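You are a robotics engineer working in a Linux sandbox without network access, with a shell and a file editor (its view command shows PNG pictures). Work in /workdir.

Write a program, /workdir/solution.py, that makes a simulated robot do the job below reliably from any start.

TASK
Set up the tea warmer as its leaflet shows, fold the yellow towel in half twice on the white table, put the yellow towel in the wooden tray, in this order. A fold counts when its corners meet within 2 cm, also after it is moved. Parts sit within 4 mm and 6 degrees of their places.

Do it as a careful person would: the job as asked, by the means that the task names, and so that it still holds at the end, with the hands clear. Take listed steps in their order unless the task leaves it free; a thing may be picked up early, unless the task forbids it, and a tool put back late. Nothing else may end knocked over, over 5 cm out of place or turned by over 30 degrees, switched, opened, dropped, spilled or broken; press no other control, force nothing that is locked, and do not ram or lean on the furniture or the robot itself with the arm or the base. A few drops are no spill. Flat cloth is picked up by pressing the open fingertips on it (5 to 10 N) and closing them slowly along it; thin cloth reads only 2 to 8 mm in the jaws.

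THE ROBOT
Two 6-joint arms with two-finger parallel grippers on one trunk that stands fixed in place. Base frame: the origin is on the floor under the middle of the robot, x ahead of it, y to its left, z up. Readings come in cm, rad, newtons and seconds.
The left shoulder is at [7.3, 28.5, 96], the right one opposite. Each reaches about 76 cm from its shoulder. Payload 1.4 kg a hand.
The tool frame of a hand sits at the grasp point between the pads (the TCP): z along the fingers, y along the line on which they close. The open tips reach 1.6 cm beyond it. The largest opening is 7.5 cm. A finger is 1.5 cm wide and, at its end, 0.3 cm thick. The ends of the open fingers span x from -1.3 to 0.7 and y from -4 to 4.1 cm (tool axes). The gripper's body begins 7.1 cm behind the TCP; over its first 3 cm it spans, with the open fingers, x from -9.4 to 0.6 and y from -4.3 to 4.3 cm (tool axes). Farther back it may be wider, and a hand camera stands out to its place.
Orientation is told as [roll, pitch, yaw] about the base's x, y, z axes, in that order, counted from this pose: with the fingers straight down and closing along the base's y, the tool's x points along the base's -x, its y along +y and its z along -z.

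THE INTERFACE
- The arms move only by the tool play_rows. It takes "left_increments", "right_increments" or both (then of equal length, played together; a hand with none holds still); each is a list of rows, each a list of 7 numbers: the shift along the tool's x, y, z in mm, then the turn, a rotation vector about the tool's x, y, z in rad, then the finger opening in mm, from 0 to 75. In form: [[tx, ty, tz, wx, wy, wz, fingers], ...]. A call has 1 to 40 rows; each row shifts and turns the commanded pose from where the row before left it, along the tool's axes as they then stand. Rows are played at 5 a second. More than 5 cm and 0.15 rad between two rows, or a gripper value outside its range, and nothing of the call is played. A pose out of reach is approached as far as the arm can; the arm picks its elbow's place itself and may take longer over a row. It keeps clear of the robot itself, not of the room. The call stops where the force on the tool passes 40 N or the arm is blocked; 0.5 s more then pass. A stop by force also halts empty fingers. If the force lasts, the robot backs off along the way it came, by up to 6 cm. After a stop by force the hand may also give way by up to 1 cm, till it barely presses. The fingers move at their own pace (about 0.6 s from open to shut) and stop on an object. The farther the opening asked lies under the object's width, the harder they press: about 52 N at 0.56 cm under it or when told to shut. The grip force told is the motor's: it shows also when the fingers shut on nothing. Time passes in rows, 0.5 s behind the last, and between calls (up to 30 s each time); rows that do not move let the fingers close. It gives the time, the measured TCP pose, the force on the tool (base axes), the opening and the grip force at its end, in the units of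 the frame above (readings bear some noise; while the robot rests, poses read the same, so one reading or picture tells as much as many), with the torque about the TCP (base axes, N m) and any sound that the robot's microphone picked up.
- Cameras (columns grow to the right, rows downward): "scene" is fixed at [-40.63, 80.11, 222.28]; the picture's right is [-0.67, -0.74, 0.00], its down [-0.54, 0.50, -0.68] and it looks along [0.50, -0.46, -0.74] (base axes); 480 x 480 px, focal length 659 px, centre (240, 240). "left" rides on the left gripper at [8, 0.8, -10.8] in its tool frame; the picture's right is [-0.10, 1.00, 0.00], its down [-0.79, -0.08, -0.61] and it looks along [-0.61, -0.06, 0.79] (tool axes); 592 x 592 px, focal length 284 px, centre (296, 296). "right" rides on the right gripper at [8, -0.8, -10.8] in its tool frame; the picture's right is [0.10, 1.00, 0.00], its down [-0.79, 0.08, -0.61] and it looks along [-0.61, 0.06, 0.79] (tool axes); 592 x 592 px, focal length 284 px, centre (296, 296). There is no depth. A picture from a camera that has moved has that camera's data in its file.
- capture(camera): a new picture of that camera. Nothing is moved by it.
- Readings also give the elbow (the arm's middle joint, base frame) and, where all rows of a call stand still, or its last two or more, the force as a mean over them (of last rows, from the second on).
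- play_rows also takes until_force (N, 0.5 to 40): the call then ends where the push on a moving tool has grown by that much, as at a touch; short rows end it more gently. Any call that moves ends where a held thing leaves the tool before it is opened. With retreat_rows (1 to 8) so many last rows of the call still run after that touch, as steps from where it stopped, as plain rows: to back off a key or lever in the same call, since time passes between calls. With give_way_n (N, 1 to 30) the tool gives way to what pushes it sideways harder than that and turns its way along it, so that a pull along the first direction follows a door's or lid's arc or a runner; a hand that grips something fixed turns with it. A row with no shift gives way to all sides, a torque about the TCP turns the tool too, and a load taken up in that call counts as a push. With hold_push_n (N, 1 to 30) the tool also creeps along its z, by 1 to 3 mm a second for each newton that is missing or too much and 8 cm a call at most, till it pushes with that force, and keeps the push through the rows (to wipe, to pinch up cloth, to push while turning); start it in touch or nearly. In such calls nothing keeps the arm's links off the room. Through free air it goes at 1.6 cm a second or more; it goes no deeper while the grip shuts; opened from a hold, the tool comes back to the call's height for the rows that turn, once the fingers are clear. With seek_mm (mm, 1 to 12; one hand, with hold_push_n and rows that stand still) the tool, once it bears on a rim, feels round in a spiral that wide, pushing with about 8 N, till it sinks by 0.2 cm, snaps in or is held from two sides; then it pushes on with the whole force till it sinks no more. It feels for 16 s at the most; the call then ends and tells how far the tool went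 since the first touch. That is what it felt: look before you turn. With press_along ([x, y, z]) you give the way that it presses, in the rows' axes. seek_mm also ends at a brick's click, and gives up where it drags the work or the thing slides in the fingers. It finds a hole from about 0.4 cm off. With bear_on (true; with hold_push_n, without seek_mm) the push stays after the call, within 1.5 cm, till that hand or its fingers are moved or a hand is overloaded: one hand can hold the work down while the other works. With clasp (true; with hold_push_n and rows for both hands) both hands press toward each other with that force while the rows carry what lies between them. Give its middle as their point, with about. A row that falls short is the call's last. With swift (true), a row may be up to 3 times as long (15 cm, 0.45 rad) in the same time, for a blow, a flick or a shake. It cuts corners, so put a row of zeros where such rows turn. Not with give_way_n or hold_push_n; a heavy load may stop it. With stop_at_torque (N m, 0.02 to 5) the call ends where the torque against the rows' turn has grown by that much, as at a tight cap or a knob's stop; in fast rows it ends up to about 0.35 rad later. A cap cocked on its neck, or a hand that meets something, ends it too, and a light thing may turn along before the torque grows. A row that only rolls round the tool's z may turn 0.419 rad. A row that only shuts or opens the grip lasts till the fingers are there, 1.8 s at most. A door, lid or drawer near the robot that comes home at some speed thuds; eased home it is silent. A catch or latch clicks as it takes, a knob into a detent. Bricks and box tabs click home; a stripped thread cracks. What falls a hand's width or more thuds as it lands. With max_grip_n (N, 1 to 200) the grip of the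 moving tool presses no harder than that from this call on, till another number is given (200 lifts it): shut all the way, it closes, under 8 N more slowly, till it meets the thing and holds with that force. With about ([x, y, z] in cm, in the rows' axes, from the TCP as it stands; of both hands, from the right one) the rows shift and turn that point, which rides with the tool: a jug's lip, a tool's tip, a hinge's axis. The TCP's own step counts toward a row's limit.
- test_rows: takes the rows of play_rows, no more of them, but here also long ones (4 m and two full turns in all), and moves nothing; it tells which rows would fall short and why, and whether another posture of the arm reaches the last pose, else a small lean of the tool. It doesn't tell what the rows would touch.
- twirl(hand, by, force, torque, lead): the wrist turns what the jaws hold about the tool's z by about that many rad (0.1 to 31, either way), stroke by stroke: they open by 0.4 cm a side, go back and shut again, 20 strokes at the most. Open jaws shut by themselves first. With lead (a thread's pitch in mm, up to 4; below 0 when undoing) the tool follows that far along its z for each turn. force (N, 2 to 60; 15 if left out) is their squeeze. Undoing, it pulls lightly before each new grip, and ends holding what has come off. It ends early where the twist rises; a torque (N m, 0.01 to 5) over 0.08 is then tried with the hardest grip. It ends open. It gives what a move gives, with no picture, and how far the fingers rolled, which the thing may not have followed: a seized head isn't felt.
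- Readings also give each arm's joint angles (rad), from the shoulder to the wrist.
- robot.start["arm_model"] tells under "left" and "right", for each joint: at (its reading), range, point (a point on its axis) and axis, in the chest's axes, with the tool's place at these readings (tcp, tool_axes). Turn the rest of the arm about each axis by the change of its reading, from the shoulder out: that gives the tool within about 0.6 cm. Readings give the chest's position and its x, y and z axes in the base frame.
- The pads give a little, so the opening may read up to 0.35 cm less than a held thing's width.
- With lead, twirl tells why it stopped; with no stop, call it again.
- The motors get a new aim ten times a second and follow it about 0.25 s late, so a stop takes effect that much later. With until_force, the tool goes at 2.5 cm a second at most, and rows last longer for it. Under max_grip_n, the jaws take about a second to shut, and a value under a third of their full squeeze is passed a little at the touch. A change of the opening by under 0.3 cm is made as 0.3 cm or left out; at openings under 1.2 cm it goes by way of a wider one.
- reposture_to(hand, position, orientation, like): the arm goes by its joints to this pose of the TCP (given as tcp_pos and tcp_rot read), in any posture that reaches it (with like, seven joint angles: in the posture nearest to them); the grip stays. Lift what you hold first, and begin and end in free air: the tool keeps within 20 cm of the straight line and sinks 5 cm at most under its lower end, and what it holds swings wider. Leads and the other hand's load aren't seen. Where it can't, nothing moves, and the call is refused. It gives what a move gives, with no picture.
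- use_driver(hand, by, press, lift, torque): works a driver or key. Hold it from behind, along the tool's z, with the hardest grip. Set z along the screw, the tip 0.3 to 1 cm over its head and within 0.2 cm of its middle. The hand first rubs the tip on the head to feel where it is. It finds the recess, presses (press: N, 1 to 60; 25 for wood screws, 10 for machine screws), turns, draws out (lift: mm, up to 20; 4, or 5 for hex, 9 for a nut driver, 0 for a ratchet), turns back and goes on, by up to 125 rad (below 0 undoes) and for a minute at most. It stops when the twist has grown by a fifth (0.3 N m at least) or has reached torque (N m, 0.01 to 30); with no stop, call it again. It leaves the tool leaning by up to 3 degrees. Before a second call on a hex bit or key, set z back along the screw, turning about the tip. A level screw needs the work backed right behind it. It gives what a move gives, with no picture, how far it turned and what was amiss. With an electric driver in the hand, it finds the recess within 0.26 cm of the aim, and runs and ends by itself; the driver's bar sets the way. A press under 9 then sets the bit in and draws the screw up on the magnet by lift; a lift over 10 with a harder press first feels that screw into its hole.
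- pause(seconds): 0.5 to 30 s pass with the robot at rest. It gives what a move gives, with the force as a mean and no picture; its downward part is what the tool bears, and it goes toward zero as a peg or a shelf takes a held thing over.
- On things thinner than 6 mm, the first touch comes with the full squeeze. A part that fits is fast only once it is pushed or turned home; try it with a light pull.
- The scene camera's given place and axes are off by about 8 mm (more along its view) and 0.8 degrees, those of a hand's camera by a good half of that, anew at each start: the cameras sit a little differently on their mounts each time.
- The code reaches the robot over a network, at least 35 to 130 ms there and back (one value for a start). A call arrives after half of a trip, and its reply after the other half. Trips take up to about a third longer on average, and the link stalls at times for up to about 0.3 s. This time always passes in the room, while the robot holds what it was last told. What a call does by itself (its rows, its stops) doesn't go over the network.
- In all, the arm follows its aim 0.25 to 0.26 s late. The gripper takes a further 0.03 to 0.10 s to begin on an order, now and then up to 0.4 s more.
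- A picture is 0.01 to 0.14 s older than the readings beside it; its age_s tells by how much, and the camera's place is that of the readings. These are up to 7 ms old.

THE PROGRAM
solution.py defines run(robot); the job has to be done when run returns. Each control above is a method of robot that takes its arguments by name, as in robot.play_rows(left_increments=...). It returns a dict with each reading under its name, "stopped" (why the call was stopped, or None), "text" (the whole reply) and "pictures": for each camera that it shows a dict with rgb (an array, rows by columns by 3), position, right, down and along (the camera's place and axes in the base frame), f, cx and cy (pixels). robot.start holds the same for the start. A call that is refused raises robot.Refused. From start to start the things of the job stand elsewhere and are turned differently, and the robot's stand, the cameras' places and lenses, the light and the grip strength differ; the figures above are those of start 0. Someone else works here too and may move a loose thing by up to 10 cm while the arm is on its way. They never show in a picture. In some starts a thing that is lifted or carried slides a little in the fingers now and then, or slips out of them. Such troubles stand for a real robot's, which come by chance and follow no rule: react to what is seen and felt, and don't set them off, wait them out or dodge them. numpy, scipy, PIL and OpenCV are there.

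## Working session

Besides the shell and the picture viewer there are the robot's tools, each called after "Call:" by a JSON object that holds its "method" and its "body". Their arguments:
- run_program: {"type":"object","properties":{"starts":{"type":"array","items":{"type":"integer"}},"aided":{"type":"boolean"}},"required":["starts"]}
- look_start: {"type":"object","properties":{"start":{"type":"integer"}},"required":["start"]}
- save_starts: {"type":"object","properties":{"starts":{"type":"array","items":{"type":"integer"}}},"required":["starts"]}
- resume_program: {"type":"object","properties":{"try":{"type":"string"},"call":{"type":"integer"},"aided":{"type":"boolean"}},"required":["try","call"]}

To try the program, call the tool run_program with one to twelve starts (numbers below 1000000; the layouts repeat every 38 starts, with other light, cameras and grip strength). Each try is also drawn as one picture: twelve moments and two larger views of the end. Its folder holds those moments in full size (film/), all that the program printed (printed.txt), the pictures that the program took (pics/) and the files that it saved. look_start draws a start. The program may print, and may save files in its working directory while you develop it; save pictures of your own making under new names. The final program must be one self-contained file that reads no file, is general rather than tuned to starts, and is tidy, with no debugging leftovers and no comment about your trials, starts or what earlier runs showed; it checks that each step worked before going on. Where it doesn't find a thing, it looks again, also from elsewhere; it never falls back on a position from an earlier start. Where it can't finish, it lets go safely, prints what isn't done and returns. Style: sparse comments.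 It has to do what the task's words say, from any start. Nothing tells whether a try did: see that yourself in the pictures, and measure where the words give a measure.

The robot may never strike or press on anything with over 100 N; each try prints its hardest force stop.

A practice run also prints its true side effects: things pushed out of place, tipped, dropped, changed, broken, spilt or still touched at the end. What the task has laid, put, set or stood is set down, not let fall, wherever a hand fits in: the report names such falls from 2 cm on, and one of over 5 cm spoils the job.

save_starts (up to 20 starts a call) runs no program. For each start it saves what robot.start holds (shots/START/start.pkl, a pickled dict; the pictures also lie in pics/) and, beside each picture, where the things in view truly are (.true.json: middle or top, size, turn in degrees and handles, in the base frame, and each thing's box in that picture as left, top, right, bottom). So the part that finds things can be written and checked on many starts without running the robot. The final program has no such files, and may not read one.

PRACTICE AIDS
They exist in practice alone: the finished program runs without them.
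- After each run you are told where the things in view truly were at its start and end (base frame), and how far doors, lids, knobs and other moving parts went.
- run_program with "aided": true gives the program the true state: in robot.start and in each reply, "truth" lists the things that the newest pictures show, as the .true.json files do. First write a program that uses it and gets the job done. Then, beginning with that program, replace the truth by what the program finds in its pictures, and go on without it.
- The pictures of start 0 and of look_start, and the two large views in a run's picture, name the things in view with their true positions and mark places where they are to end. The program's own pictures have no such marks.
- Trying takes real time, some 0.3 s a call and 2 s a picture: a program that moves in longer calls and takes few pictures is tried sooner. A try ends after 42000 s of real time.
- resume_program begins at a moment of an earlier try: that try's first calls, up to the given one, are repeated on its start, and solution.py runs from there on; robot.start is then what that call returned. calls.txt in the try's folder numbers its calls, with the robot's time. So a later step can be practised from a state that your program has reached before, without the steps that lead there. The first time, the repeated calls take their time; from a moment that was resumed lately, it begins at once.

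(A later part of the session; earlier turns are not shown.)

```bash
cd /workdir && ls runs/097_start64 runs/097_start64/pics | head -100 | tr '\n' ' '; cat tools/pm.py | head -40; cat src/b_shapes.py
```

```text
runs/097_start64: calls.txt dev.txt film film.png ov_005.jpg ov_007.jpg ov_009.jpg ov_011.jpg ov_013.jpg ov_016.jpg ov_018.jpg ov_020.jpg ov_022.jpg ov_024.jpg ov_026.jpg ov_028.jpg ov_030.jpg ov_034.jpg ov_036.jpg ov_039.jpg ov_041.jpg ov_044.jpg ov_047.jpg ov_049.jpg ov_051.jpg ov_054.jpg ov_056.jpg ov_058.jpg ov_060.jpg ov_062.jpg ov_065.jpg ov_067.jpg ov_069.jpg ov_072.jpg ov_074.jpg ov_077.jpg ov_079.jpg ov_081.jpg ov_083.jpg ov_085.jpg ov_089.jpg ov_091.jpg ov_093.jpg ov_097.jpg ov_101.jpg ov_103.jpg ov_106.jpg ov_109.jpg ov_111.jpg ov_113.jpg ov_115.jpg ov_117.jpg ov_119.jpg ov_121.jpg ov_123.jpg ov_125.jpg ov_127.jpg ov_129.jpg ov_133.jpg ov_136.jpg ov_138.jpg ov_140.jpg ov_142.jpg ov_144.jpg ov_146.jpg ov_150.jpg ov_152.jpg ov_154.jpg ov_156.jpg ov_158.jpg ov_160.jpg ov_162.jpg ov_164.jpg ov_166.jpg ov_168.jpg ov_170.jpg ov_172.jpg ov_174.jpg ov_176.jpg ov_178.jpg ov_180.jpg ov_182.jpg ov_184.jpg ov_186.jpg ov_188.jpg pics printed.txt rec.pkl solution.py  runs/097_start64/pics: 000_left.json 000_left.png 000_right.json 000_right.png 000_scene.json 000_scene.png 001_left.json 001_left.png """pm.py cols w crop(x0,y0,x1,y1|full) run:call,call ... -> view/m.png (pictures by call number)"""
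import sys,glob,cv2,numpy as np,pickle
sys.path.insert(0,'/workdir/tools')
from recs import load
cols,w=int(sys.argv[1]),int(sys.argv[2]); crop=None if sys.argv[3]=='full' else list(map(int,sys.argv[3].split(',')))
ims=[]; cv2.imwrite('/workdir/view/m.png',np.zeros((8,8,3),np.uint8))
for a in sys.argv[4:]:
    run,sel=a.split(':'); run=glob.glob(f'/workdir/runs/{run}*')[0] if '_' not in run else '/workdir/runs/'+run
    L=[l.split() for l in open(run+'/dev.txt') if l.startswith('  #') and ' capture ' in l]
    files=sorted(glob.glob(run+'/pics/*.png'))[-len(L):]; by={int(l[0][1:]):f for l,f in zip(L,files)}; ks=sorted(by)
    for s in sel.split(','):
        if s[0]=='p': fs=[(s,glob.glob(f'{run}/plan_{int(s[1:]):03d}.jpg')[0])]
        elif '-' in s[1:]: lo,hi=s.rstrip('lrs').split('-'); fs=[(k,by[k]) for k in ks if int(lo)<=k<=int(hi) and (s[-1].isdigit() or by[k].split('_')[-1][0]==s[-1])]
        else: k=ks[int(s)] if s[0]=='-' else min(ks,key=lambda k:abs(k-int(s)+.1)); fs=[(k,by[k])]
        for k,f in fs:
            im=cv2.imread(f); h=w if not crop else w*(crop[3]-crop[1])//(crop[2]-crop[0])
            if crop and s[0]!='p' and 'scene' not in f: im=im[crop[1]:crop[3],crop[0]:crop[2]]
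            if 'scene' in f: im=im[100:480,0:380]
            sc=min(w/im.shape[1],h/im.shape[0]); im=cv2.resize(im,None,fx=sc,fy=sc,interpolation=cv2.INTER_AREA if sc<1 else cv2.INTER_CUBIC)
            o=np.zeros((h,w,3),np.uint8); o[:im.shape[0],:im.shape[1]]=im[:h,:w]
            cv2.putText(o,f'{run.split("/")[-1].replace("_start","/")} #{k}{f.split("_")[-1][0] if s[0]!="p" else ""}',(3,13),0,.45,(0,0,255),1,16); ims.append(o)
ims+=[ims[0]*0]*(-len(ims)%cols)
cv2.imwrite('/workdir/view/m.png',np.vstack([np.hstack(ims[i:i+cols]) for i in range(0,len(ims),cols)]))


# ---------------------------------------------------------------- shapes

GRAIN = 0.12
GREEN, YELLOW, DARK = np.array([[-1.6, 1.6, 0.0], [0.5, 0.5, -1.0], [-0.33, -0.34, -0.33]])
EITHER = -DARK  # a step in brightness, whichever way


def around(n):
    a = np.linspace(0, 2 * np.pi, n)
    return np.c_[np.cos(a), np.sin(a), 0 * a]


def traced(outline):
    """Points and outward normals along a counter-clockwise polyline."""
    points, normals = [], []
    for a, b in zip(np.array(outline[:-1], float), np.array(outline[1:], float)):
        n = int(norm(b - a) / GRAIN) + 2
        points.append(np.linspace(a, b, n))
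        normals.append(np.tile(unit((b - a)[::-1] * [1, -1]), (n, 1)))
    return np.vstack(points), np.vstack(normals)


def lathe(profile):
    """A surface is a grid of points with a grid of normals."""
    points, normals = traced(profile)
    u = around(int(6.3 * points[:, 0].max() / GRAIN))
    return [v[:, :1, None] * u + v[:, 1:, None] * UP for v in (points, normals)]


def tube(path):
    """A round tube through points (x, z, radius)."""
    path = np.array(path, float)
    length = np.r_[0, np.cumsum(norm(np.diff(path[:, :2], axis=0), axis=1))]
    x, z, r = CubicSpline(length, path)(np.arange(0, length[-1], GRAIN)).T
    across = unit(np.c_[-np.gradient(z), 0 * x, np.gradient(x)])
    u = around(48)
    normals = across[:, None] * u[:, :1] + u[:, 1:2] * [0, 1, 0]
    return np.c_[x, 0 * x, z][:, None] + normals * r[:, None, None], normals


def bar(yaw, start, end, half, height):
    points, normals = traced([(half, 0), (half, height), (-half, height), (-half, 0), (half, 0), (half, 0.01)])
    along = np.arange(start, end, GRAIN)[:, None, None] * heading(yaw)
    points, normals = (v[:, :1] * heading(yaw + 90) + v[:, 1:] * UP for v in (points, normals))
    return points + along, normals + 0 * along


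def tray_wall(yaw, distance, half):
    points, normals = traced([(-0.6, 0), (0, 0), (0, 2.5), (-0.6, 2.5), (-0.6, 0.5)])
    along = np.arange(-half, half, GRAIN)[:, None, None] * heading(yaw + 90) + distance * heading(yaw)
    points, normals = (v[:, :1] * heading(yaw) + v[:, 1:] * UP for v in (points, normals))
    return points + along, normals + 0 * along


def ring(r, z, channel):
    """A mark is rows of point, tangent, outward direction and the colour channel that is higher inside."""
    u = around(int(6.3 * r / GRAIN))
    return np.c_[u * r + z * UP, np.cross(UP, u), u, np.tile(channel, (len(u), 1))]


def stroke(a, b, outward, channel):
    points = np.linspace(a, b, int(norm(b - a) / GRAIN) + 2)
    return np.c_[points, np.tile(np.r_[unit(b - a), outward, channel], (len(points), 1))]


class Thing:
    """A rigid part. Its pose is that of its bottom centre, in the world or in the hand that holds it."""

    def __init__(self, name, colour, outlined, plain=(), marks=(), symmetry=0, cut=None):
        self.name, self.colour, self.outlined, self.symmetry = name, colour, outlined, symmetry
        self.cut = cut or (lambda X, margin: np.zeros(len(X), bool))
        self.marks = np.vstack([np.zeros((0, 12)), *marks])
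        cloud = np.vstack([points.reshape(-1, 3) for points, _ in (*outlined, *plain)])
        self.cloud = thinned(cloud[~self.cut(cloud, 0.0)], 0.1)
        self.radius, self.height = norm(self.cloud[:, :2], axis=1).max(), self.cloud[:, 2].max()
        self.tree = cKDTree(thinned(self.cloud, 0.2))
        self.pose, self.holder = None, None
        self.covered = self.fixed = False

    @property
    def place(self):
        return self.pose if self.holder is None else self.holder.pose @ self.pose

    def edges(self, eye, surfaces=None):
        """Rows of point, normal across the line of sight, and colour channel (zero on an outline)."""
        rows = []
        for points, normals in self.outlined[:surfaces]:
            facing = np.einsum('ijk,ijk->ij', normals, eye - points)
            for a, b in ((np.s_[:-1], np.s_[1:]), (np.s_[:, :-1], np.s_[:, 1:])):
                flips = facing[a] * facing[b] < 0
                w = (facing[a][flips] / (facing[a][flips] - facing[b][flips]))[:, None]
                p, n = (v[a][flips] * (1 - w) + v[b][flips] * w for v in (points, normals))
                rows.append(np.c_[p, unit(n), 0 * p][~self.cut(p, 0.3)])
        p, tangent, outward, channel = np.split(self.marks, 4, axis=1)
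        n = unit(np.cross(tangent, eye - p))
        rows.append(np.c_[p, n * np.sign((n * outward).sum(1))[:, None], channel])
        return np.vstack(rows)


def thinned(cloud, size):
    return cloud[np.unique(np.round(cloud / size).astype(np.int64) @ [1, 1 << 12, 1 << 24], return_index=True)[1]]


def all_things():
    def notches(X, margin):
        glossy_side = (abs(X[:, 2] - 2.5) < 2.1) & (margin > 0)
        return glossy_side | (abs(X[:, :2]).min(1) < 0.52 + margin) & (X[:, 2] > 4.2) & (norm(X[:, :2], axis=1) > 5)

    def underside(X, margin):
        return (X[:, 2] < 2.0) & (margin > 0)

    def joints(X, margin):
        return (abs(X[:, :2]).min(1) < 0.4 + margin) & (abs(norm(X[:, :2], axis=1) - 2.4) < margin)

    def tray_corners(X, margin):
        return (abs(X[:, :2]) > np.array([13.5, 10.5]) - 6 * margin).all(1)

    quarters = [(heading(yaw), heading(yaw + 90)) for yaw in (0, 90, 180, 270)]
    rim = ring(5.59, 5.0, DARK)
    notch_sides = [stroke(u * 5.68 + v * s * 0.52 + 5 * UP, u * 6.04 + v * s * 0.52 + 5 * UP, v * s, EITHER)
                   for u, v in quarters for s in (1, -1)]
    ball = [(1.6 * np.sin(a), 1.6 * (1 - np.cos(a))) for a in np.linspace(0, np.pi, 17)]
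    things = [
        Thing('warmer', 'green', [lathe([(0, 0), (5.9, 0), (6.19, 0.25), (6.2, 4.8), (6.13, 5), (5.59, 5)])],
              [lathe([(5.59, 5), (5.59, 0.6), (2.36, 0.6), (2.36, 1), (2.11, 1), (2.11, 0.6), (0, 0.6)])],
              [rim[~notches(rim[:, :3], 0.3)], *notch_sides], 90, notches),
        Thing('grate', 'black', [lathe([(1.6, 0), (2.32, 0), (2.32, 1.15), (1.6, 1.15), (1.6, 0), (1.61, 0)]),
                                 *(bar(yaw, 2.3, 6.6, 0.385, 1.15) for yaw in (0, 90, 180, 270))], (), (), 90, joints),
        Thing('teapot', 'green',
              [lathe([(0, 0), (3.66, 0), (5.0, 1), (5.62, 2), (5.76, 3), (5.75, 4), (5.64, 5), (5.32, 6), (4.67, 7),
                      (3.56, 8), (3.15, 8.2), (3.28, 8.3), (3.28, 8.8), (2.94, 8.8)]),
               tube([(4.9, 6.9, 0.55), (7.6, 7.1, 0.55), (8.7, 6.4, 0.55), (9.0, 5, 0.55), (8.7, 3.7, 0.55),
                     (7.9, 3.1, 0.55), (5.8, 2.4, 0.55)]),
               tube([(-5.5, 3.5, 1.02), (-7.3, 5.1, 0.8), (-8.1, 7, 0.6), (-8.95, 8.3, 0.47)])],
              [lathe([(2.94, 8.8), (2.94, 8)]), lathe([(3.5, 0.5), (0, 0.5)])], [ring(2.94, 8.8, DARK)], 360, underside),
        Thing('lid', 'green',
              [lathe([(2.2, 0.8), (3.29, 0.8), (3.29, 1.0), (2.0, 1.85), (0.65, 2.4)]),
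               lathe([(0.65, 2.4), (0.65, 2.65), (1.12, 2.95), (1.12, 3.35), (0.6, 3.8), (0, 3.8)])],
              [lathe([(0, 0), (2.2, 0), (2.2, 0.8)])]),
        Thing('tealight', 'yellow', [], [lathe([(0, 0), (1.9, 0), (1.9, 1.6), (0, 1.6)])], [ring(1.82, 1.56, YELLOW)]),
        Thing('ball', 'olive', [lathe(ball)]),
        Thing('ginger', 'yellow', [lathe([(0, 0), (0.9, 0), (1.07, 0.5), (1.06, 1.1), (0.88, 1.6), (0, 1.6)])]),
        Thing('infuser', 'grey', [],
              [lathe([(0, 0), (2.63, 0), (2.63, 5.8), (3.2, 5.8), (3.2, 6), (2.53, 6), (2.53, 0.15), (0, 0.15)])],
              [ring(2.53, 6, DARK), ring(3.19, 6, EITHER)]),
        Thing('tray', 'brown', [tray_wall(yaw, *sizes) for yaw, sizes in zip((0, 90, 180, 270), [(13.5, 10.5), (10.5, 13.5)] * 2)],
              [(block((-13, -10, 0.5), (13, 10, 0.5), 0.15), None)], (), 180, tray_corners),
        Thing('dish', 'white', [], [lathe([(0, 0), (1.8, 0), (3.0, 1.1), (1.5, 0.4), (0, 0.4)])]),
    ]
    return {thing.name: thing for thing in things}


# One finger, in the tool frame: x, distance outward from the gripping face, z.
FINGER_OUTLINE = np.array([[0.74, 2.38, -5.2], [0.69, 0.76, -1.2], [0.68, 0.28, 1.55], [0.59, 0.01, 1.52],
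                           [-0.7, -0.02, 1.26], [-4.86, 0.22, -3.5]])


def finger_cloud(step):
    rows = []
    for z in np.arange(1.55, -7.2, -step):
        far = np.interp(z, [-7.2, -3.5, 1.26, 1.55], [-8.0, -4.86, -0.7, 0.55])
        thick = np.interp(z, [-7.2, -5.2, -1.2, 1.55], [2.8, 2.38, 0.76, 0.28])
        for x in np.linspace(0.7, far, int((0.7 - far) / step) + 2):
            rows += [(x, t, z) for t in np.linspace(0, thick, int(thick / step) + 2)]
    return np.array(rows)


def block(low, high, step=0.8):
    axes = [np.linspace(a, b, int((b - a) / step) + 2) for a, b in zip(low, high)]
    grid = np.stack(np.meshgrid(*axes), -1).reshape(-1, 3)
    return grid[(np.isclose(grid, low) | np.isclose(grid, high)).any(1)]


FINGER, COARSE_FINGER = finger_cloud(0.15), finger_cloud(0.5)
HAND_BODY = np.vstack([block((-9.4, -4.6, -10.5), (0.6, 4.6, -7.1), 1.2), block((0.6, -2.6, -14.5), (10.6, 2.6, -9.0), 1.2)])


def both_fingers(finger, opening):
    return np.vstack([(finger + [0, opening / 2, 0]) * [1, s, 1] for s in (1, -1)])
```

View /workdir/runs/097_start64/film.png

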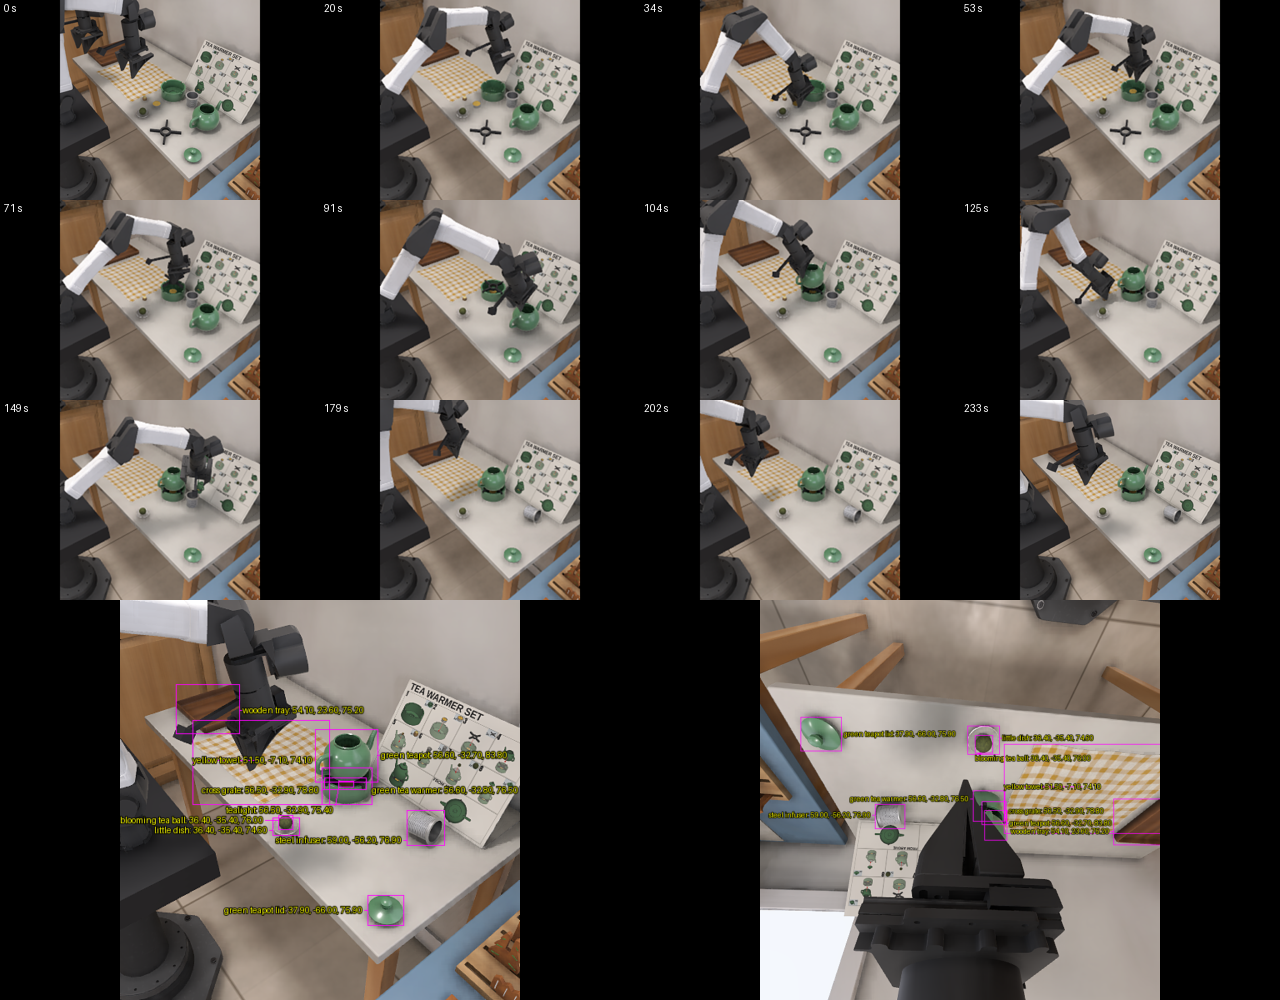

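```bash
cd /workdir && for d in runs/*; do if [ -f $d/dev.txt ] && grep -q SLIPPED $d/dev.txt; then grep -B1 SLIPPED $d/dev.txt | grep -v '^--' | paste - - | sed 's/  */ /g' | awk -v d=${d#runs/} '{print d, $0}' | sed 's/stopped in row/row/; s/(right hand): the held thing left the tool; the commanded//' | cut -c1-190; grep -E "^<run_path>|Failed:" $d/dev.txt | tail -1 | cut -c1-80; fi; done; echo; grep -l "== step lid" runs/*/dev.txt | wc -l; grep -l "== step tealight" runs/*/dev.txt | wc -l
```

```text
017_start21  #91 t111 r n14 [ 38.16 -57.29 90. ] [ 0. -29. -1.] F [0.2, 1.1, -0.7] w 0.0 41.6 row 3  pose is now the measured one 1.5s	 SLIPPED teapot
<run_path>.Failed: the ginger is not in its place
092_start25  #122 t139 r n7 [ 48.69 -19.42 88.28] [ 2. -19. -2.] F [2.4, 0.0, -0.6] w 0.0 23.1 {'until_force': 7} row 4  1.5s	 SLIPPED ginger
<run_path>.Failed: cannot find the ginger
093_start54  #196 t226 r n19 [ 54.39 -46.95 83.1 ] [ 1. -23. 55.] F [-2.0, 1.3, -1.1] w 2.75 0.0 row 1  1.1s	 SLIPPED infuser [ 0.96 -12.14 -6.26 0. 0.3 ]
093_start54  #211 t248 r n4 [ 53.78 -46.32 82.42] [ 2. -23. 55.] F [-4.8, 1.7, -1.2] w 2.46 0.0 row 4  4.2s	 SLIPPED infuser [ 0.28 -11.53 -6.58 0. 0.67]
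093_start54  #281 t326 r n26 [ 37.81 -62.99 89.51] [ -1. -14. -24.] F [0.4, -0.5, 0.4] w 0.0 0.1 row 5  1.8s	 SLIPPED lid [-15.77 -28.41 -2.36 0. 0.73]
093_start54  #298 t345 r n24 [ 37.62 -63.5 87.72] [ -1. -19. -25.] F [0.4, 0.2, 0.1] w 0.0 0.1 row 4  1.5s	 SLIPPED lid [-15.91 -28.92 -4.18 0. 0.69]
093_start61  #146 t155 r n4 [ 47.79 -46.21 82.45] [ 1. -7. -50.] F [-1.4, 0.1, -0.5] w 5.28 0.0 row 4  1.3s	 SLIPPED infuser [ -1.55 -10.82 -6.73 0. 0.26]
096_start55  #202 t214 r n23 [ 33.88 -53.25 93.44] [ -1. -13. -25.] F [-1.3, 0.6, -0.4] w 0.0 0.5 row 6  2.2s	 SLIPPED lid [-15.43 -28.89 1.72 0. 0.9 ]
<run_path>.Failed: cannot find the lid
096_start56  #62 t71 r n15 [ 37.9 -41.71 84.38] [ 3. -10. -1.] F [0.1, -0.3, 0.1] w 0.0 26.9 row 4  2.3s	 SLIPPED grate [-15.71 -13.27 4.69 1.98 0.06]
096_start60  #92 t107 r n14 [ 46.74 -41.49 92.95] [ -2. -39. 5.] F [1.1, -1.3, -0.1] w 0.0 41.5 row 5  1.8s	 SLIPPED teapot [ -0.45 -21.15 5.8 -39.49 4.61]
096_start60  #147 t167 r n18 [ 50.78 -19.74 94.32] [ 3. -25. 7.] F [2.3, 1.3, 1.1] w 0.0 2.1 row 15  3.4s	 SLIPPED ginger [-2.82 -0.73 10.94 0. 0.3 ]
096_start71  #137 t150 r n19 [ 28.26 -37.91 88.95] [ -2. -9. -20.] F [-2.3, -0.2, -1.2] w 0.52 0.0 row 5  1.5s	 SLIPPED ginger [-15.29 -18.62 6.79 0. 0.35]
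097_start64  #147 t159 r n17 [ 57.42 -44.16 97.28] [ -5. -39. 44.] F [2.7, -0.2, 0.7] w 4.24 0.1 row 7  2.4s	 SLIPPED infuser [ 1.87 -11.84 8.65 0. 8.7 ]
<run_path>.Failed: cannot find the infuser
097_start75  #58 t64 r n15 [ 35.89 -34.89 84.74] [ -2. -14. 3.] F [-1.1, 0.5, 0.2] w 1.45 0.0 row 6  2.1s	 SLIPPED grate [-12.69 -10.46 4.77 1.49 0.44]
097_start75  #77 t83 r n15 [ 32.97 -36.78 84.38] [ -2. -14. 5.] F [-0.7, 0.3, -0.3] w 2.0 0.1 row 5  1.4s	 SLIPPED grate [-15.75 -12.45 4.37 2.48 0.24]

54
63
```

Call:
{"method": "run_program", "body": {"starts": [76,77,78,79,80,81,83,85,86,87,88,89], "aided": true}}

```text
start 76: the program ran to its end; ended at 548 s after 420 calls; force stops 0; side effects: none; picture: runs/098_start76/film.png
truly, at the start (base frame, cm): green tea warmer middle [54.0, -29.5, 76.5], turned -45.0 degrees; tealight middle [42.5, -33.0, 74.8], turned -90.0 degrees; cross grate middle [36.8, -40.8, 74.6], turned -44.0 degrees; green teapot middle [51.0, -53.8, 78.4], turned 178.0 degrees; ginger piece middle [42.6, -41.6, 74.8], turned -91.0 degrees; steel infuser middle [55.2, -42.9, 77.0], turned -95.0 degrees; blooming tea ball middle [38.7, -25.1, 76.0], turned -98.0 degrees; green teapot lid middle [35.3, -60.5, 75.9], turned 89.0 degrees; yellow towel middle [51.5, -2.1, 74.1], its own corners [[35.4, 16.2, 74.2], [36.6, -20.0, 74.3], [66.7, -19.9, 74.1], [65.5, 16.4, 74.1]], 100% lying open; white table top [56.5, -13.0, 74.0], turned -90.0 degrees; towel tray top [52.2, 27.4, 74.5], turned 0.0 degrees; little dish middle [38.7, -25.1, 74.6], turned -98.0 degrees; wooden tray middle [52.2, 27.4, 75.2], turned 0.0 degrees
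truly, at the end (base frame, cm): green tea warmer middle [54.0, -29.5, 76.5], turned -45.0 degrees; tealight middle [54.0, -29.6, 75.4], turned -121.0 degrees; cross grate middle [53.8, -29.5, 78.8], turned -45.0 degrees; green teapot middle [53.8, -29.6, 83.8], turned -135.0 degrees; green teapot lid middle [54.0, -29.4, 89.6], turned 110.0 degrees; yellow towel middle [51.4, 27.6, 74.9], its own corners [[43.5, 19.8, 75.3], [43.8, 20.0, 74.6], [43.0, 20.1, 74.7], [43.4, 19.7, 75.0]], 28% lying open; white table top [56.5, -13.0, 74.0], turned -90.0 degrees; towel tray top [52.2, 27.3, 74.5], turned 0.0 degrees; little dish middle [38.7, -25.1, 74.6], turned -98.0 degrees; wooden tray middle [52.2, 27.3, 75.2], turned 0.0 degrees

start 77: the program ran to its end; ended at 489 s after 362 calls; force stops 0; side effects: none; picture: runs/098_start77/film.png
truly, at the start (base frame, cm): green tea warmer middle [49.0, -24.5, 76.5], turned -45.0 degrees; tealight middle [37.5, -28.0, 74.8], turned -90.0 degrees; cross grate middle [33.6, -41.2, 74.6], turned -54.0 degrees; green teapot middle [48.4, -49.0, 78.4], turned -174.0 degrees; ginger piece middle [37.0, -22.2, 74.8], turned -85.0 degrees; steel infuser middle [52.2, -36.5, 77.0], turned -101.0 degrees; blooming tea ball middle [30.6, -19.1, 76.0], turned -87.0 degrees; green teapot lid middle [31.6, -55.9, 75.9], turned -101.0 degrees; yellow towel middle [46.5, 2.9, 74.1], its own corners [[30.4, 21.2, 74.2], [31.6, -15.0, 74.3], [61.7, -14.9, 74.1], [60.5, 21.4, 74.1]], 100% lying open; white table top [51.5, -8.0, 74.0], turned -90.0 degrees; towel tray top [45.1, 33.1, 74.5], turned 3.0 degrees; little dish middle [30.6, -19.1, 74.6], turned -87.0 degrees; wooden tray middle [45.1, 33.1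, 75.2], turned 3.0 degrees
truly, at the end (base frame, cm): green tea warmer middle [49.0, -24.5, 76.5], turned -45.0 degrees; tealight middle [49.0, -24.5, 75.4], turned -90.0 degrees; cross grate middle [49.0, -24.5, 78.8], turned -45.0 degrees; green teapot middle [48.9, -24.7, 83.8], turned -135.0 degrees; green teapot lid middle [49.0, -24.4, 89.6], turned -81.0 degrees; yellow towel middle [43.6, 33.4, 74.9], its own corners [[35.9, 25.4, 75.4], [36.6, 25.0, 74.6], [35.8, 25.1, 74.7], [36.0, 25.1, 75.0]], 27% lying open; white table top [51.5, -8.0, 74.0], turned -90.0 degrees; towel tray top [45.1, 33.0, 74.5], turned 3.0 degrees; wooden tray middle [45.1, 33.0, 75.2], turned 3.0 degrees; little dish middle [30.6, -19.1, 74.6], turned -87.0 degrees; lower tree half middle [40.5, -76.1, 78.7], turned -90.0 degrees

start 78: the program ran to its end; ended at 509 s after 388 calls; force stops 0; side effects: none; picture: runs/098_start78/film.png
truly, at the start (base frame, cm): green tea warmer middle [54.0, -24.5, 76.5], turned -45.0 degrees; tealight middle [42.3, -26.7, 74.8], turned -85.0 degrees; cross grate middle [37.0, -39.5, 74.6], turned -41.0 degrees; green teapot middle [51.7, -51.4, 78.4], turned -172.0 degrees; ginger piece middle [34.2, -28.8, 74.8], turned -87.0 degrees; steel infuser middle [51.6, -36.6, 77.0], turned -94.0 degrees; blooming tea ball middle [39.9, -19.5, 76.0], turned -99.0 degrees; green teapot lid middle [35.8, -56.7, 75.9], turned -76.0 degrees; yellow towel middle [51.5, 2.9, 74.1], its own corners [[35.4, 21.2, 74.2], [36.6, -15.0, 74.3], [66.7, -14.9, 74.1], [65.5, 21.4, 74.1]], 100% lying open; white table top [56.5, -8.0, 74.0], turned -90.0 degrees; towel tray top [52.9, 33.0, 74.5], turned -1.0 degrees; little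 dish middle [39.9, -19.5, 74.6], turned -99.0 degrees; wooden tray middle [52.9, 33.0, 75.2], turned -1.0 degrees; teapot leaflet middle [73.9, -38.0, 85.4], turned -90.0 degrees
truly, at the end (base frame, cm): green tea warmer middle [54.0, -24.5, 76.5], turned -45.0 degrees; tealight middle [54.0, -24.6, 75.4], turned -85.0 degrees; cross grate middle [54.0, -24.5, 78.8], turned -45.0 degrees; green teapot middle [53.8, -24.7, 83.8], turned -135.0 degrees; green teapot lid middle [54.0, -24.4, 89.6], turned -56.0 degrees; yellow towel middle [52.8, 33.9, 75.1], its own corners [[45.8, 25.3, 75.5], [46.7, 24.6, 74.6], [45.9, 24.9, 74.8], [46.5, 25.5, 75.1]], 26% lying open; white table top [56.5, -8.0, 74.0], turned -90.0 degrees; towel tray top [52.9, 33.0, 74.5], turned -1.0 degrees; little dish middle [39.9, -19.5, 74.6], turned -99.0 degrees; wooden tray middle [52.9, 33.0, 75.2], turned -1.0 degrees

start 79: the program ran to its end; ended at 520 s after 410 calls; force stops 0; side effects: none; picture: runs/098_start79/film.png
truly, at the start (base frame, cm): green tea warmer middle [54.0, -14.5, 76.5], turned -45.0 degrees; tealight middle [42.5, -18.0, 74.8], turned -90.0 degrees; cross grate middle [37.4, -28.3, 74.6], turned -44.0 degrees; green teapot middle [51.9, -40.8, 78.4], turned -180.0 degrees; ginger piece middle [34.5, -17.2, 74.8], turned -96.0 degrees; steel infuser middle [58.7, -29.3, 77.0], turned -81.0 degrees; blooming tea ball middle [37.7, -10.7, 76.0], turned -82.0 degrees; green teapot lid middle [36.0, -44.1, 75.9], turned -56.0 degrees; yellow towel middle [51.5, 12.9, 74.1], its own corners [[35.4, 31.2, 74.2], [36.6, -5.0, 74.3], [66.7, -4.9, 74.1], [65.5, 31.4, 74.1]], 100% lying open; white table top [56.5, 2.0, 74.0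], turned -90.0 degrees; towel tray top [53.4, 43.7, 74.5], turned -1.0 degrees; gingerbread roof middle [31.5, -70.5, 75.2], turned 0.0 degrees; lower tree half middle [45.5, -66.1, 78.7], turned -90.0 degrees; gingerbread fence middle [40.5, -70.5, 76.9], turned -90.0 degrees; little dish middle [37.7, -10.7, 74.6], turned -82.0 degrees; gingerbread wall middle [50.5, -70.5, 78.4], turned -90.0 degrees
truly, at the end (base frame, cm): green tea warmer middle [54.0, -14.5, 76.5], turned -45.0 degrees; tealight middle [54.0, -14.6, 75.4], turned -91.0 degrees; cross grate middle [54.1, -14.6, 78.8], turned -45.0 degrees; green teapot middle [53.9, -14.5, 83.8], turned -136.0 degrees; green teapot lid middle [54.0, -14.6, 89.6], turned -36.0 degrees; yellow towel middle [54.5, 44.1, 75.0], its own corners [[47.7, 34.8, 75.3], [47.2, 35.9, 74.6], [46.8, 35.7, 74.8], [47.6, 35.7, 74.9]], 28% lying open; white table top [56.5, 2.0, 74.0], turned -90.0 degrees; towel tray top [53.3, 43.5, 74.5], turned 0.0 degrees; wooden tray middle [53.3, 43.5, 75.2], turned 0.0 degrees; lower tree half middle [45.5, -66.1, 78.7], turned -90.0 degrees; little dish middle [37.7, -10.7, 74.6], turned -82.0 degrees; gingerbread roof middle [31.5, -70.5, 75.2], turned 0.0 degrees; gingerbread fence middle [40.5, -70.5, 76.9], turned -90.0 degrees; gingerbread wall middle [50.5, -70.5, 78.4], turned -90.0 degrees; biscuit rack middle [48.0, -70.5, 74.8], turned -90.0 degrees; pointed tree half middle [45.5, -74.9, 79.0], turned -90.0 degrees

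start 80: the program ran to its end; ended at 492 s after 373 calls; force stops 0; side effects: none; picture: runs/098_start80/film.png
truly, at the start (base frame, cm): green tea warmer middle [54.0, -14.5, 76.5], turned -45.0 degrees; tealight middle [41.6, -17.5, 74.8], turned -96.0 degrees; cross grate middle [37.8, -30.6, 74.6], turned -51.0 degrees; green teapot middle [53.9, -37.0, 78.4], turned 180.0 degrees; ginger piece middle [36.6, -18.6, 74.8], turned -87.0 degrees; steel infuser middle [56.0, -26.6, 77.0], turned -89.0 degrees; blooming tea ball middle [38.9, -8.6, 76.0], turned -93.0 degrees; green teapot lid middle [37.6, -45.8, 75.9], turned -163.0 degrees; yellow towel middle [51.5, 12.9, 74.1], its own corners [[35.4, 31.2, 74.2], [36.6, -5.0, 74.3], [66.7, -4.9, 74.1], [65.5, 31.4, 74.1]], 100% lying open; white table top [56.5, 2.0, 74.0], turned -90.0 degrees; towel tray top [54.6, 43.7, 74.5], turned -1.0 degrees; gingerbread roof middle [31.5, -70.5, 75.2], turned 0.0 degrees; lower tree half middle [45.5, -66.1, 78.7], turned -90.0 degrees; gingerbread fence middle [40.5, -70.5, 76.9], turned -90.0 degrees; little dish middle [38.9, -8.6, 74.6], turned -93.0 degrees; gingerbread wall middle [50.5, -70.5, 78.4], turned -90.0 degrees
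truly, at the end (base frame, cm): green tea warmer middle [54.0, -14.5, 76.5], turned -45.0 degrees; tealight middle [54.0, -14.5, 75.4], turned -96.0 degrees; cross grate middle [54.0, -14.4, 78.8], turned -45.0 degrees; green teapot middle [53.9, -14.5, 83.8], turned -135.0 degrees; green teapot lid middle [54.0, -14.5, 89.6], turned -143.0 degrees; yellow towel middle [56.2, 44.6, 75.0], its own corners [[49.4, 35.2, 75.3], [50.1, 35.7, 74.6], [49.6, 35.6, 74.7], [49.9, 36.0, 75.0]], 26% lying open; white table top [56.5, 2.0, 74.0], turned -90.0 degrees; towel tray top [54.6, 43.5, 74.5], turned -1.0 degrees; wooden tray middle [54.6, 43.5, 75.2], turned -1.0 degrees; lower tree half middle [45.5, -66.1, 78.7], turned -90.0 degrees; gingerbread roof middle [31.5, -70.5, 75.2], turned 0.0 degrees; gingerbread fence middle [40.5, -70.5, 76.9], turned -90.0 degrees; little dish middle [38.9, -8.6, 74.6], turned -93.0 degrees; gingerbread wall middle [50.5, -70.5, 78.4], turned -90.0 degrees; biscuit rack middle [48.0, -70.5, 74.8], turned -90.0 degrees; pointed tree half middle [45.5, -74.9, 79.0], turned -90.0 degrees

start 81: the program ran to its end; ended at 527 s after 385 calls; force stops 0; side effects: none; picture: runs/098_start81/film.png
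truly, at the start (base frame, cm): green tea warmer middle [49.0, -24.5, 76.5], turned -45.0 degrees; tealight middle [36.1, -27.8, 74.8], turned -87.0 degrees; cross grate middle [33.9, -38.7, 74.6], turned -53.0 degrees; green teapot middle [48.0, -50.8, 78.4], turned 167.0 degrees; ginger piece middle [29.0, -27.9, 74.8], turned -104.0 degrees; steel infuser middle [48.0, -35.5, 77.0], turned -90.0 degrees; blooming tea ball middle [34.0, -21.0, 76.0], turned -88.0 degrees; green teapot lid middle [31.1, -57.7, 75.9], turned 100.0 degrees; yellow towel middle [46.5, 2.9, 74.1], its own corners [[30.4, 21.2, 74.2], [31.6, -15.0, 74.3], [61.7, -14.9, 74.1], [60.5, 21.4, 74.1]], 100% lying open; white table top [51.5, -8.0, 74.0], turned -90.0 degrees; towel tray top [46.8, 33.4, 74.5], turned -2.0 degrees; little dish middle [34.0, -21.0, 74.6], turned -88.0 degrees; lower tree half middle [40.5, -76.1, 78.7], turned -90.0 degrees; gingerbread roof middle [26.5, -80.5, 75.2], turned 0.0 degrees; gingerbread fence middle [35.5, -80.5, 76.9], turned -90.0 degrees; gingerbread wall middle [45.5, -80.5, 78.4], turned -90.0 degrees
truly, at the end (base frame, cm): green tea warmer middle [49.0, -24.5, 76.5], turned -45.0 degrees; tealight middle [49.0, -24.5, 75.4], turned -68.0 degrees; cross grate middle [48.9, -24.5, 78.8], turned -45.0 degrees; green teapot middle [49.1, -24.6, 83.8], turned -135.0 degrees; green teapot lid middle [49.1, -24.5, 89.6], turned 120.0 degrees; yellow towel middle [46.7, 34.0, 75.0], its own corners [[38.1, 26.5, 75.3], [38.8, 26.9, 74.6], [38.1, 26.9, 74.7], [38.2, 26.5, 75.0]], 27% lying open; white table top [51.5, -8.0, 74.0], turned -90.0 degrees; towel tray top [46.8, 33.2, 74.5], turned -2.0 degrees; little dish middle [34.0, -21.0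, 74.6], turned -88.0 degrees; wooden tray middle [46.8, 33.2, 75.2], turned -2.0 degrees; lower tree half middle [40.5, -76.1, 78.7], turned -90.0 degrees; teapot leaflet middle [68.9, -38.0, 85.4], turned -90.0 degrees

start 83: the program ran to its end; ended at 575 s after 389 calls; force stops 0; side effects: none; picture: runs/098_start83/film.png
truly, at the start (base frame, cm): green tea warmer middle [54.0, -29.5, 76.5], turned -45.0 degrees; tealight middle [40.4, -34.7, 74.8], turned -84.0 degrees; cross grate middle [37.4, -41.7, 74.6], turned -49.0 degrees; green teapot middle [53.9, -52.0, 78.4], turned 180.0 degrees; ginger piece middle [41.1, -42.0, 74.8], turned -104.0 degrees; steel infuser middle [53.3, -40.9, 77.0], turned -92.0 degrees; blooming tea ball middle [36.7, -24.9, 76.0], turned -88.0 degrees; green teapot lid middle [52.3, -63.1, 75.9], turned 96.0 degrees; yellow towel middle [51.5, -2.1, 74.1], its own corners [[35.4, 16.2, 74.2], [36.6, -20.0, 74.3], [66.7, -19.9, 74.1], [65.5, 16.4, 74.1]], 100% lying open; white table top [56.5, -13.0, 74.0], turned -90.0 degrees; towel tray top [46.8, 27.5, 74.5], turned 0.0 degrees; little dish middle [36.7, -24.9, 74.6], turned -88.0 degrees; wooden tray middle [46.8, 27.5, 75.2], turned 0.0 degrees
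truly, at the end (base frame, cm): green tea warmer middle [54.0, -29.5, 76.5], turned -45.0 degrees; tealight middle [53.9, -29.5, 75.4], turned -44.0 degrees; cross grate middle [53.9, -29.5, 78.8], turned -44.0 degrees; green teapot middle [53.9, -29.6, 83.8], turned -135.0 degrees; green teapot lid middle [54.1, -29.6, 89.6], turned 116.0 degrees; yellow towel middle [46.7, 27.7, 74.9], its own corners [[38.5, 19.3, 75.2], [38.9, 20.3, 74.6], [38.3, 20.5, 74.7], [38.3, 20.6, 74.9]], 27% lying open; white table top [56.5, -13.0, 74.0], turned -90.0 degrees; towel tray top [46.8, 27.5, 74.5], turned 0.0 degrees; little dish middle [36.7, -24.9, 74.6], turned -88.0 degrees; wooden tray middle [46.8, 27.5, 75.2], turned 0.0 degrees

start 85: the program ran to its end; ended at 530 s after 390 calls; force stops 0; side effects: none; picture: runs/098_start85/film.png
truly, at the start (base frame, cm): green tea warmer middle [49.0, -29.5, 76.5], turned -45.0 degrees; tealight middle [36.0, -32.2, 74.8], turned -97.0 degrees; cross grate middle [34.1, -46.3, 74.6], turned -30.0 degrees; green teapot middle [46.8, -52.1, 78.4], turned -175.0 degrees; ginger piece middle [30.3, -34.1, 74.8], turned -99.0 degrees; steel infuser middle [48.4, -40.7, 77.0], turned -88.0 degrees; blooming tea ball middle [33.8, -24.3, 76.0], turned -101.0 degrees; green teapot lid middle [34.3, -64.6, 75.9], turned -113.0 degrees; yellow towel middle [46.5, -2.1, 74.1], its own corners [[30.4, 16.2, 74.2], [31.6, -20.0, 74.3], [61.7, -19.9, 74.1], [60.5, 16.4, 74.1]], 100% lying open; white table top [51.5, -13.0, 74.0], turned -90.0 degrees; towel tray top [47.6, 27.6, 74.5], turned 0.0 degrees; little dish middle [33.8, -24.3, 74.6], turned -101.0 degrees; lower tree half middle [40.5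, -81.1, 78.7], turned -90.0 degrees; gingerbread roof middle [26.5, -85.5, 75.2], turned 0.0 degrees; wooden tray middle [47.6, 27.6, 75.2], turned 0.0 degrees; gingerbread fence middle [35.5, -85.5, 76.9], turned -90.0 degrees
truly, at the end (base frame, cm): green tea warmer middle [49.0, -29.5, 76.5], turned -45.0 degrees; tealight middle [48.9, -29.6, 75.4], turned -97.0 degrees; cross grate middle [48.8, -29.5, 78.8], turned -45.0 degrees; green teapot middle [49.0, -29.6, 83.8], turned -135.0 degrees; green teapot lid middle [49.0, -29.5, 89.6], turned -93.0 degrees; yellow towel middle [47.0, 28.5, 75.0], its own corners [[38.4, 21.4, 75.3], [38.7, 21.3, 74.6], [38.2, 21.5, 74.7], [38.2, 22.1, 75.0]], 26% lying open; white table top [51.5, -13.0, 74.0], turned -90.0 degrees; towel tray top [47.5, 27.4, 74.5], turned 0.0 degrees; little dish middle [33.8, -24.3, 74.6], turned -101.0 degrees; wooden tray middle [47.5, 27.4, 75.2], turned 0.0 degrees

start 86: the program ran to its end; ended at 546 s after 377 calls; force stops 0; side effects: none; picture: runs/098_start86/film.png
truly, at the start (base frame, cm): green tea warmer middle [54.0, -34.5, 76.5], turned -45.0 degrees; tealight middle [52.3, -66.4, 74.8], turned -24.0 degrees; cross grate middle [37.8, -47.4, 74.6], turned -47.0 degrees; green teapot middle [53.9, -57.0, 78.4], turned 180.0 degrees; ginger piece middle [35.3, -41.1, 74.8], turned -75.0 degrees; steel infuser middle [53.0, -45.5, 77.0], turned -90.0 degrees; blooming tea ball middle [39.6, -29.0, 76.0], turned -98.0 degrees; green teapot lid middle [35.9, -65.1, 75.9], turned 93.0 degrees; yellow towel middle [51.5, -7.1, 74.1], its own corners [[35.4, 11.2, 74.2], [36.6, -25.0, 74.3], [66.7, -24.9, 74.1], [65.5, 11.4, 74.1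]], 100% lying open; white table top [56.5, -18.0, 74.0], turned -90.0 degrees; towel tray top [49.3, 23.6, 74.5], turned -1.0 degrees; wooden tray middle [49.3, 23.6, 75.2], turned -1.0 degrees; little dish middle [39.6, -29.0, 74.6], turned -98.0 degrees; gingerbread roof middle [31.5, -90.5, 75.2], turned 0.0 degrees
truly, at the end (base frame, cm): green tea warmer middle [54.0, -34.5, 76.5], turned -45.0 degrees; tealight middle [53.9, -34.5, 75.4], turned -34.0 degrees; cross grate middle [53.9, -34.4, 78.8], turned -45.0 degrees; green teapot middle [53.9, -34.4, 83.8], turned -135.0 degrees; steel infuser middle [54.0, -34.4, 85.4], turned -149.0 degrees; green teapot lid middle [54.0, -34.6, 89.6], turned 112.0 degrees; yellow towel middle [49.2, 23.7, 74.9], its own corners [[41.2, 16.1, 75.5], [40.2, 17.0, 74.6], [39.5, 17.2, 74.7], [41.2, 17.0, 75.0]], 28% lying open; white table top [56.5, -18.0, 74.0], turned -90.0 degrees; towel tray top [49.3, 23.6, 74.5], turned -1.0 degrees; little dish middle [39.6, -29.0, 74.6], turned -98.0 degrees; wooden tray middle [49.3, 23.6, 75.2], turned -1.0 degrees

start 87: the program ran to its end; ended at 551 s after 398 calls; force stops 0; side effects: none; picture: runs/098_start87/film.png
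truly, at the start (base frame, cm): green tea warmer middle [44.0, -19.5, 76.5], turned -45.0 degrees; tealight middle [37.9, -31.7, 74.8], turned -74.0 degrees; cross grate middle [27.9, -30.7, 74.6], turned -36.0 degrees; green teapot middle [43.2, -45.3, 78.4], turned -175.0 degrees; ginger piece middle [24.6, -0.9, 74.8], turned 162.0 degrees; steel infuser middle [49.0, -32.6, 77.0], turned -64.0 degrees; blooming tea ball middle [26.6, -15.7, 76.0], turned -91.0 degrees; green teapot lid middle [26.5, -48.2, 75.9], turned -22.0 degrees; yellow towel middle [41.5, 7.9, 74.1], its own corners [[25.4, 26.2, 74.2], [26.6, -10.0, 74.3], [56.7, -9.9, 74.1], [55.5, 26.4, 74.1]], 100% lying open; white table top [46.5, -3.0, 74.0], turned -90.0 degrees; towel tray top [41.5, 38.5, 74.5], turned 0.0 degrees; little dish middle [26.6, -15.7, 74.6], turned -91.0 degrees; wooden tray middle [41.5, 38.5, 75.2], turned 0.0 degrees; teapot leaflet middle [63.9, -33.0, 85.4], turned -90.0 degrees
truly, at the end (base frame, cm): green tea warmer middle [44.0, -19.5, 76.5], turned -45.0 degrees; tealight middle [44.0, -19.5, 75.4], turned -64.0 degrees; cross grate middle [44.0, -19.5, 78.8], turned -45.0 degrees; green teapot middle [43.8, -19.7, 83.8], turned -135.0 degrees; steel infuser middle [44.0, -19.4, 85.4], turned -55.0 degrees; green teapot lid middle [44.1, -19.5, 89.6], turned -12.0 degrees; yellow towel middle [42.4, 38.7, 75.0], its own corners [[34.4, 31.0, 75.3], [33.9, 31.2, 74.6], [33.1, 31.7, 74.8], [34.7, 31.8, 75.0]], 27% lying open; white table top [46.5, -3.0, 74.0], turned -90.0 degrees; towel tray top [41.5, 38.3, 74.5], turned 0.0 degrees; wooden tray middle [41.5, 38.3, 75.2], turned 0.0 degrees; little dish middle [26.6, -15.7, 74.6], turned -91.0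 degrees; lower tree half middle [35.5, -71.1, 78.7], turned -90.0 degrees; teapot leaflet middle [63.9, -33.0, 85.4], turned -90.0 degrees; gingerbread wall middle [40.5, -75.5, 78.4], turned -90.0 degrees; biscuit rack middle [38.0, -75.5, 74.8], turned -90.0 degrees

start 88: the program ran to its end; ended at 528 s after 373 calls; force stops 0; side effects: none; picture: runs/098_start88/film.png
truly, at the start (base frame, cm): green tea warmer middle [44.0, -24.5, 76.5], turned -45.0 degrees; tealight middle [32.3, -27.3, 74.8], turned -89.0 degrees; cross grate middle [28.0, -36.6, 74.6], turned -45.0 degrees; green teapot middle [41.5, -46.5, 78.4], turned 179.0 degrees; ginger piece middle [23.8, -34.6, 74.8], turned -93.0 degrees; steel infuser middle [43.0, -35.5, 77.0], turned -90.0 degrees; blooming tea ball middle [27.8, -19.6, 76.0], turned -93.0 degrees; green teapot lid middle [25.7, -55.0, 75.9], turned -112.0 degrees; yellow towel middle [41.5, 2.9, 74.1], its own corners [[25.4, 21.2, 74.2], [26.6, -15.0, 74.3], [56.7, -14.9, 74.1], [55.5, 21.4, 74.1]], 100% lying open; white table top [46.5, -8.0, 74.0], turned -90.0 degrees; towel tray top [44.8, 32.6, 74.5], turned 0.0 degrees; little dish middle [27.8, -19.6, 74.6], turned -93.0 degrees; teapot leaflet middle [63.9, -38.0, 85.4], turned -90.0 degrees; wooden tray middle [44.8, 32.6, 75.2], turned 0.0 degrees
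truly, at the end (base frame, cm): green tea warmer middle [44.0, -24.5, 76.5], turned -45.0 degrees; tealight middle [44.0, -24.5, 75.4], turned -89.0 degrees; cross grate middle [44.1, -24.5, 78.8], turned -45.0 degrees; green teapot middle [43.9, -24.7, 83.8], turned -134.0 degrees; green teapot lid middle [44.2, -24.7, 89.6], turned -92.0 degrees; yellow towel middle [44.0, 33.2, 74.9], its own corners [[35.7, 25.6, 75.4], [36.3, 25.6, 74.6], [35.5, 25.7, 74.7], [35.9, 25.3, 75.1]], 28% lying open; white table top [46.5, -8.0, 74.0], turned -90.0 degrees; towel tray top [44.8, 32.6, 74.5], turned 0.0 degrees; wooden tray middle [44.8, 32.6, 75.2], turned 0.0 degrees; little dish middle [27.8, -19.6, 74.6], turned -93.0 degrees; teapot leaflet middle [63.9, -38.0, 85.4], turned -90.0 degrees; lower tree half middle [35.5, -76.1, 78.7], turned -90.0 degrees

start 89: the program ran to its end; ended at 509 s after 376 calls; force stops 0; side effects: none; picture: runs/098_start89/film.png
truly, at the start (base frame, cm): green tea warmer middle [54.0, -19.5, 76.5], turned -45.0 degrees; tealight middle [40.2, -24.3, 74.8], turned -95.0 degrees; cross grate middle [38.3, -31.8, 74.6], turned -50.0 degrees; green teapot middle [53.0, -46.6, 78.4], turned -178.0 degrees; ginger piece middle [35.0, -22.1, 74.8], turned -93.0 degrees; steel infuser middle [55.3, -31.0, 77.0], turned -90.0 degrees; blooming tea ball middle [38.6, -15.0, 76.0], turned -94.0 degrees; green teapot lid middle [35.9, -48.6, 75.9], turned -42.0 degrees; yellow towel middle [51.5, 7.9, 74.1], its own corners [[35.4, 26.2, 74.2], [36.6, -10.0, 74.3], [66.7, -9.9, 74.1], [65.5, 26.4, 74.1]], 100% lying open; white table top [56.5, -3.0, 74.0], turned -90.0 degrees; towel tray top [50.3,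 37.4, 74.5], turned 0.0 degrees; lower tree half middle [45.5, -71.1, 78.7], turned -90.0 degrees; gingerbread roof middle [31.5, -75.5, 75.2], turned 0.0 degrees; little dish middle [38.6, -15.0, 74.6], turned -94.0 degrees; gingerbread fence middle [40.5, -75.5, 76.9], turned -90.0 degrees; gingerbread wall middle [50.5, -75.5, 78.4], turned -90.0 degrees
truly, at the end (base frame, cm): green tea warmer middle [54.0, -19.5, 76.5], turned -45.0 degrees; tealight middle [53.9, -19.5, 75.4], turned -75.0 degrees; cross grate middle [53.9, -19.5, 78.8], turned -45.0 degrees; green teapot middle [53.8, -19.5, 83.8], turned -134.0 degrees; green teapot lid middle [54.1, -19.4, 89.6], turned -31.0 degrees; yellow towel middle [50.3, 37.9, 75.0], its own corners [[42.8, 29.0, 75.2], [42.8, 30.2, 74.6], [42.2, 30.3, 74.7], [42.7, 30.1, 74.9]], 27% lying open; white table top [56.5, -3.0, 74.0], turned -90.0 degrees; towel tray top [50.3, 37.2, 74.5], turned 0.0 degrees; wooden tray middle [50.3, 37.2, 75.2], turned 0.0 degrees; little dish middle [38.6, -15.0, 74.6], turned -94.0 degrees; lower tree half middle [45.5, -71.1, 78.7], turned -90.0 degrees; gingerbread roof middle [31.5, -75.5, 75.2], turned 0.0 degrees; gingerbread fence middle [40.5, -75.5, 76.9], turned -90.0 degrees
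```

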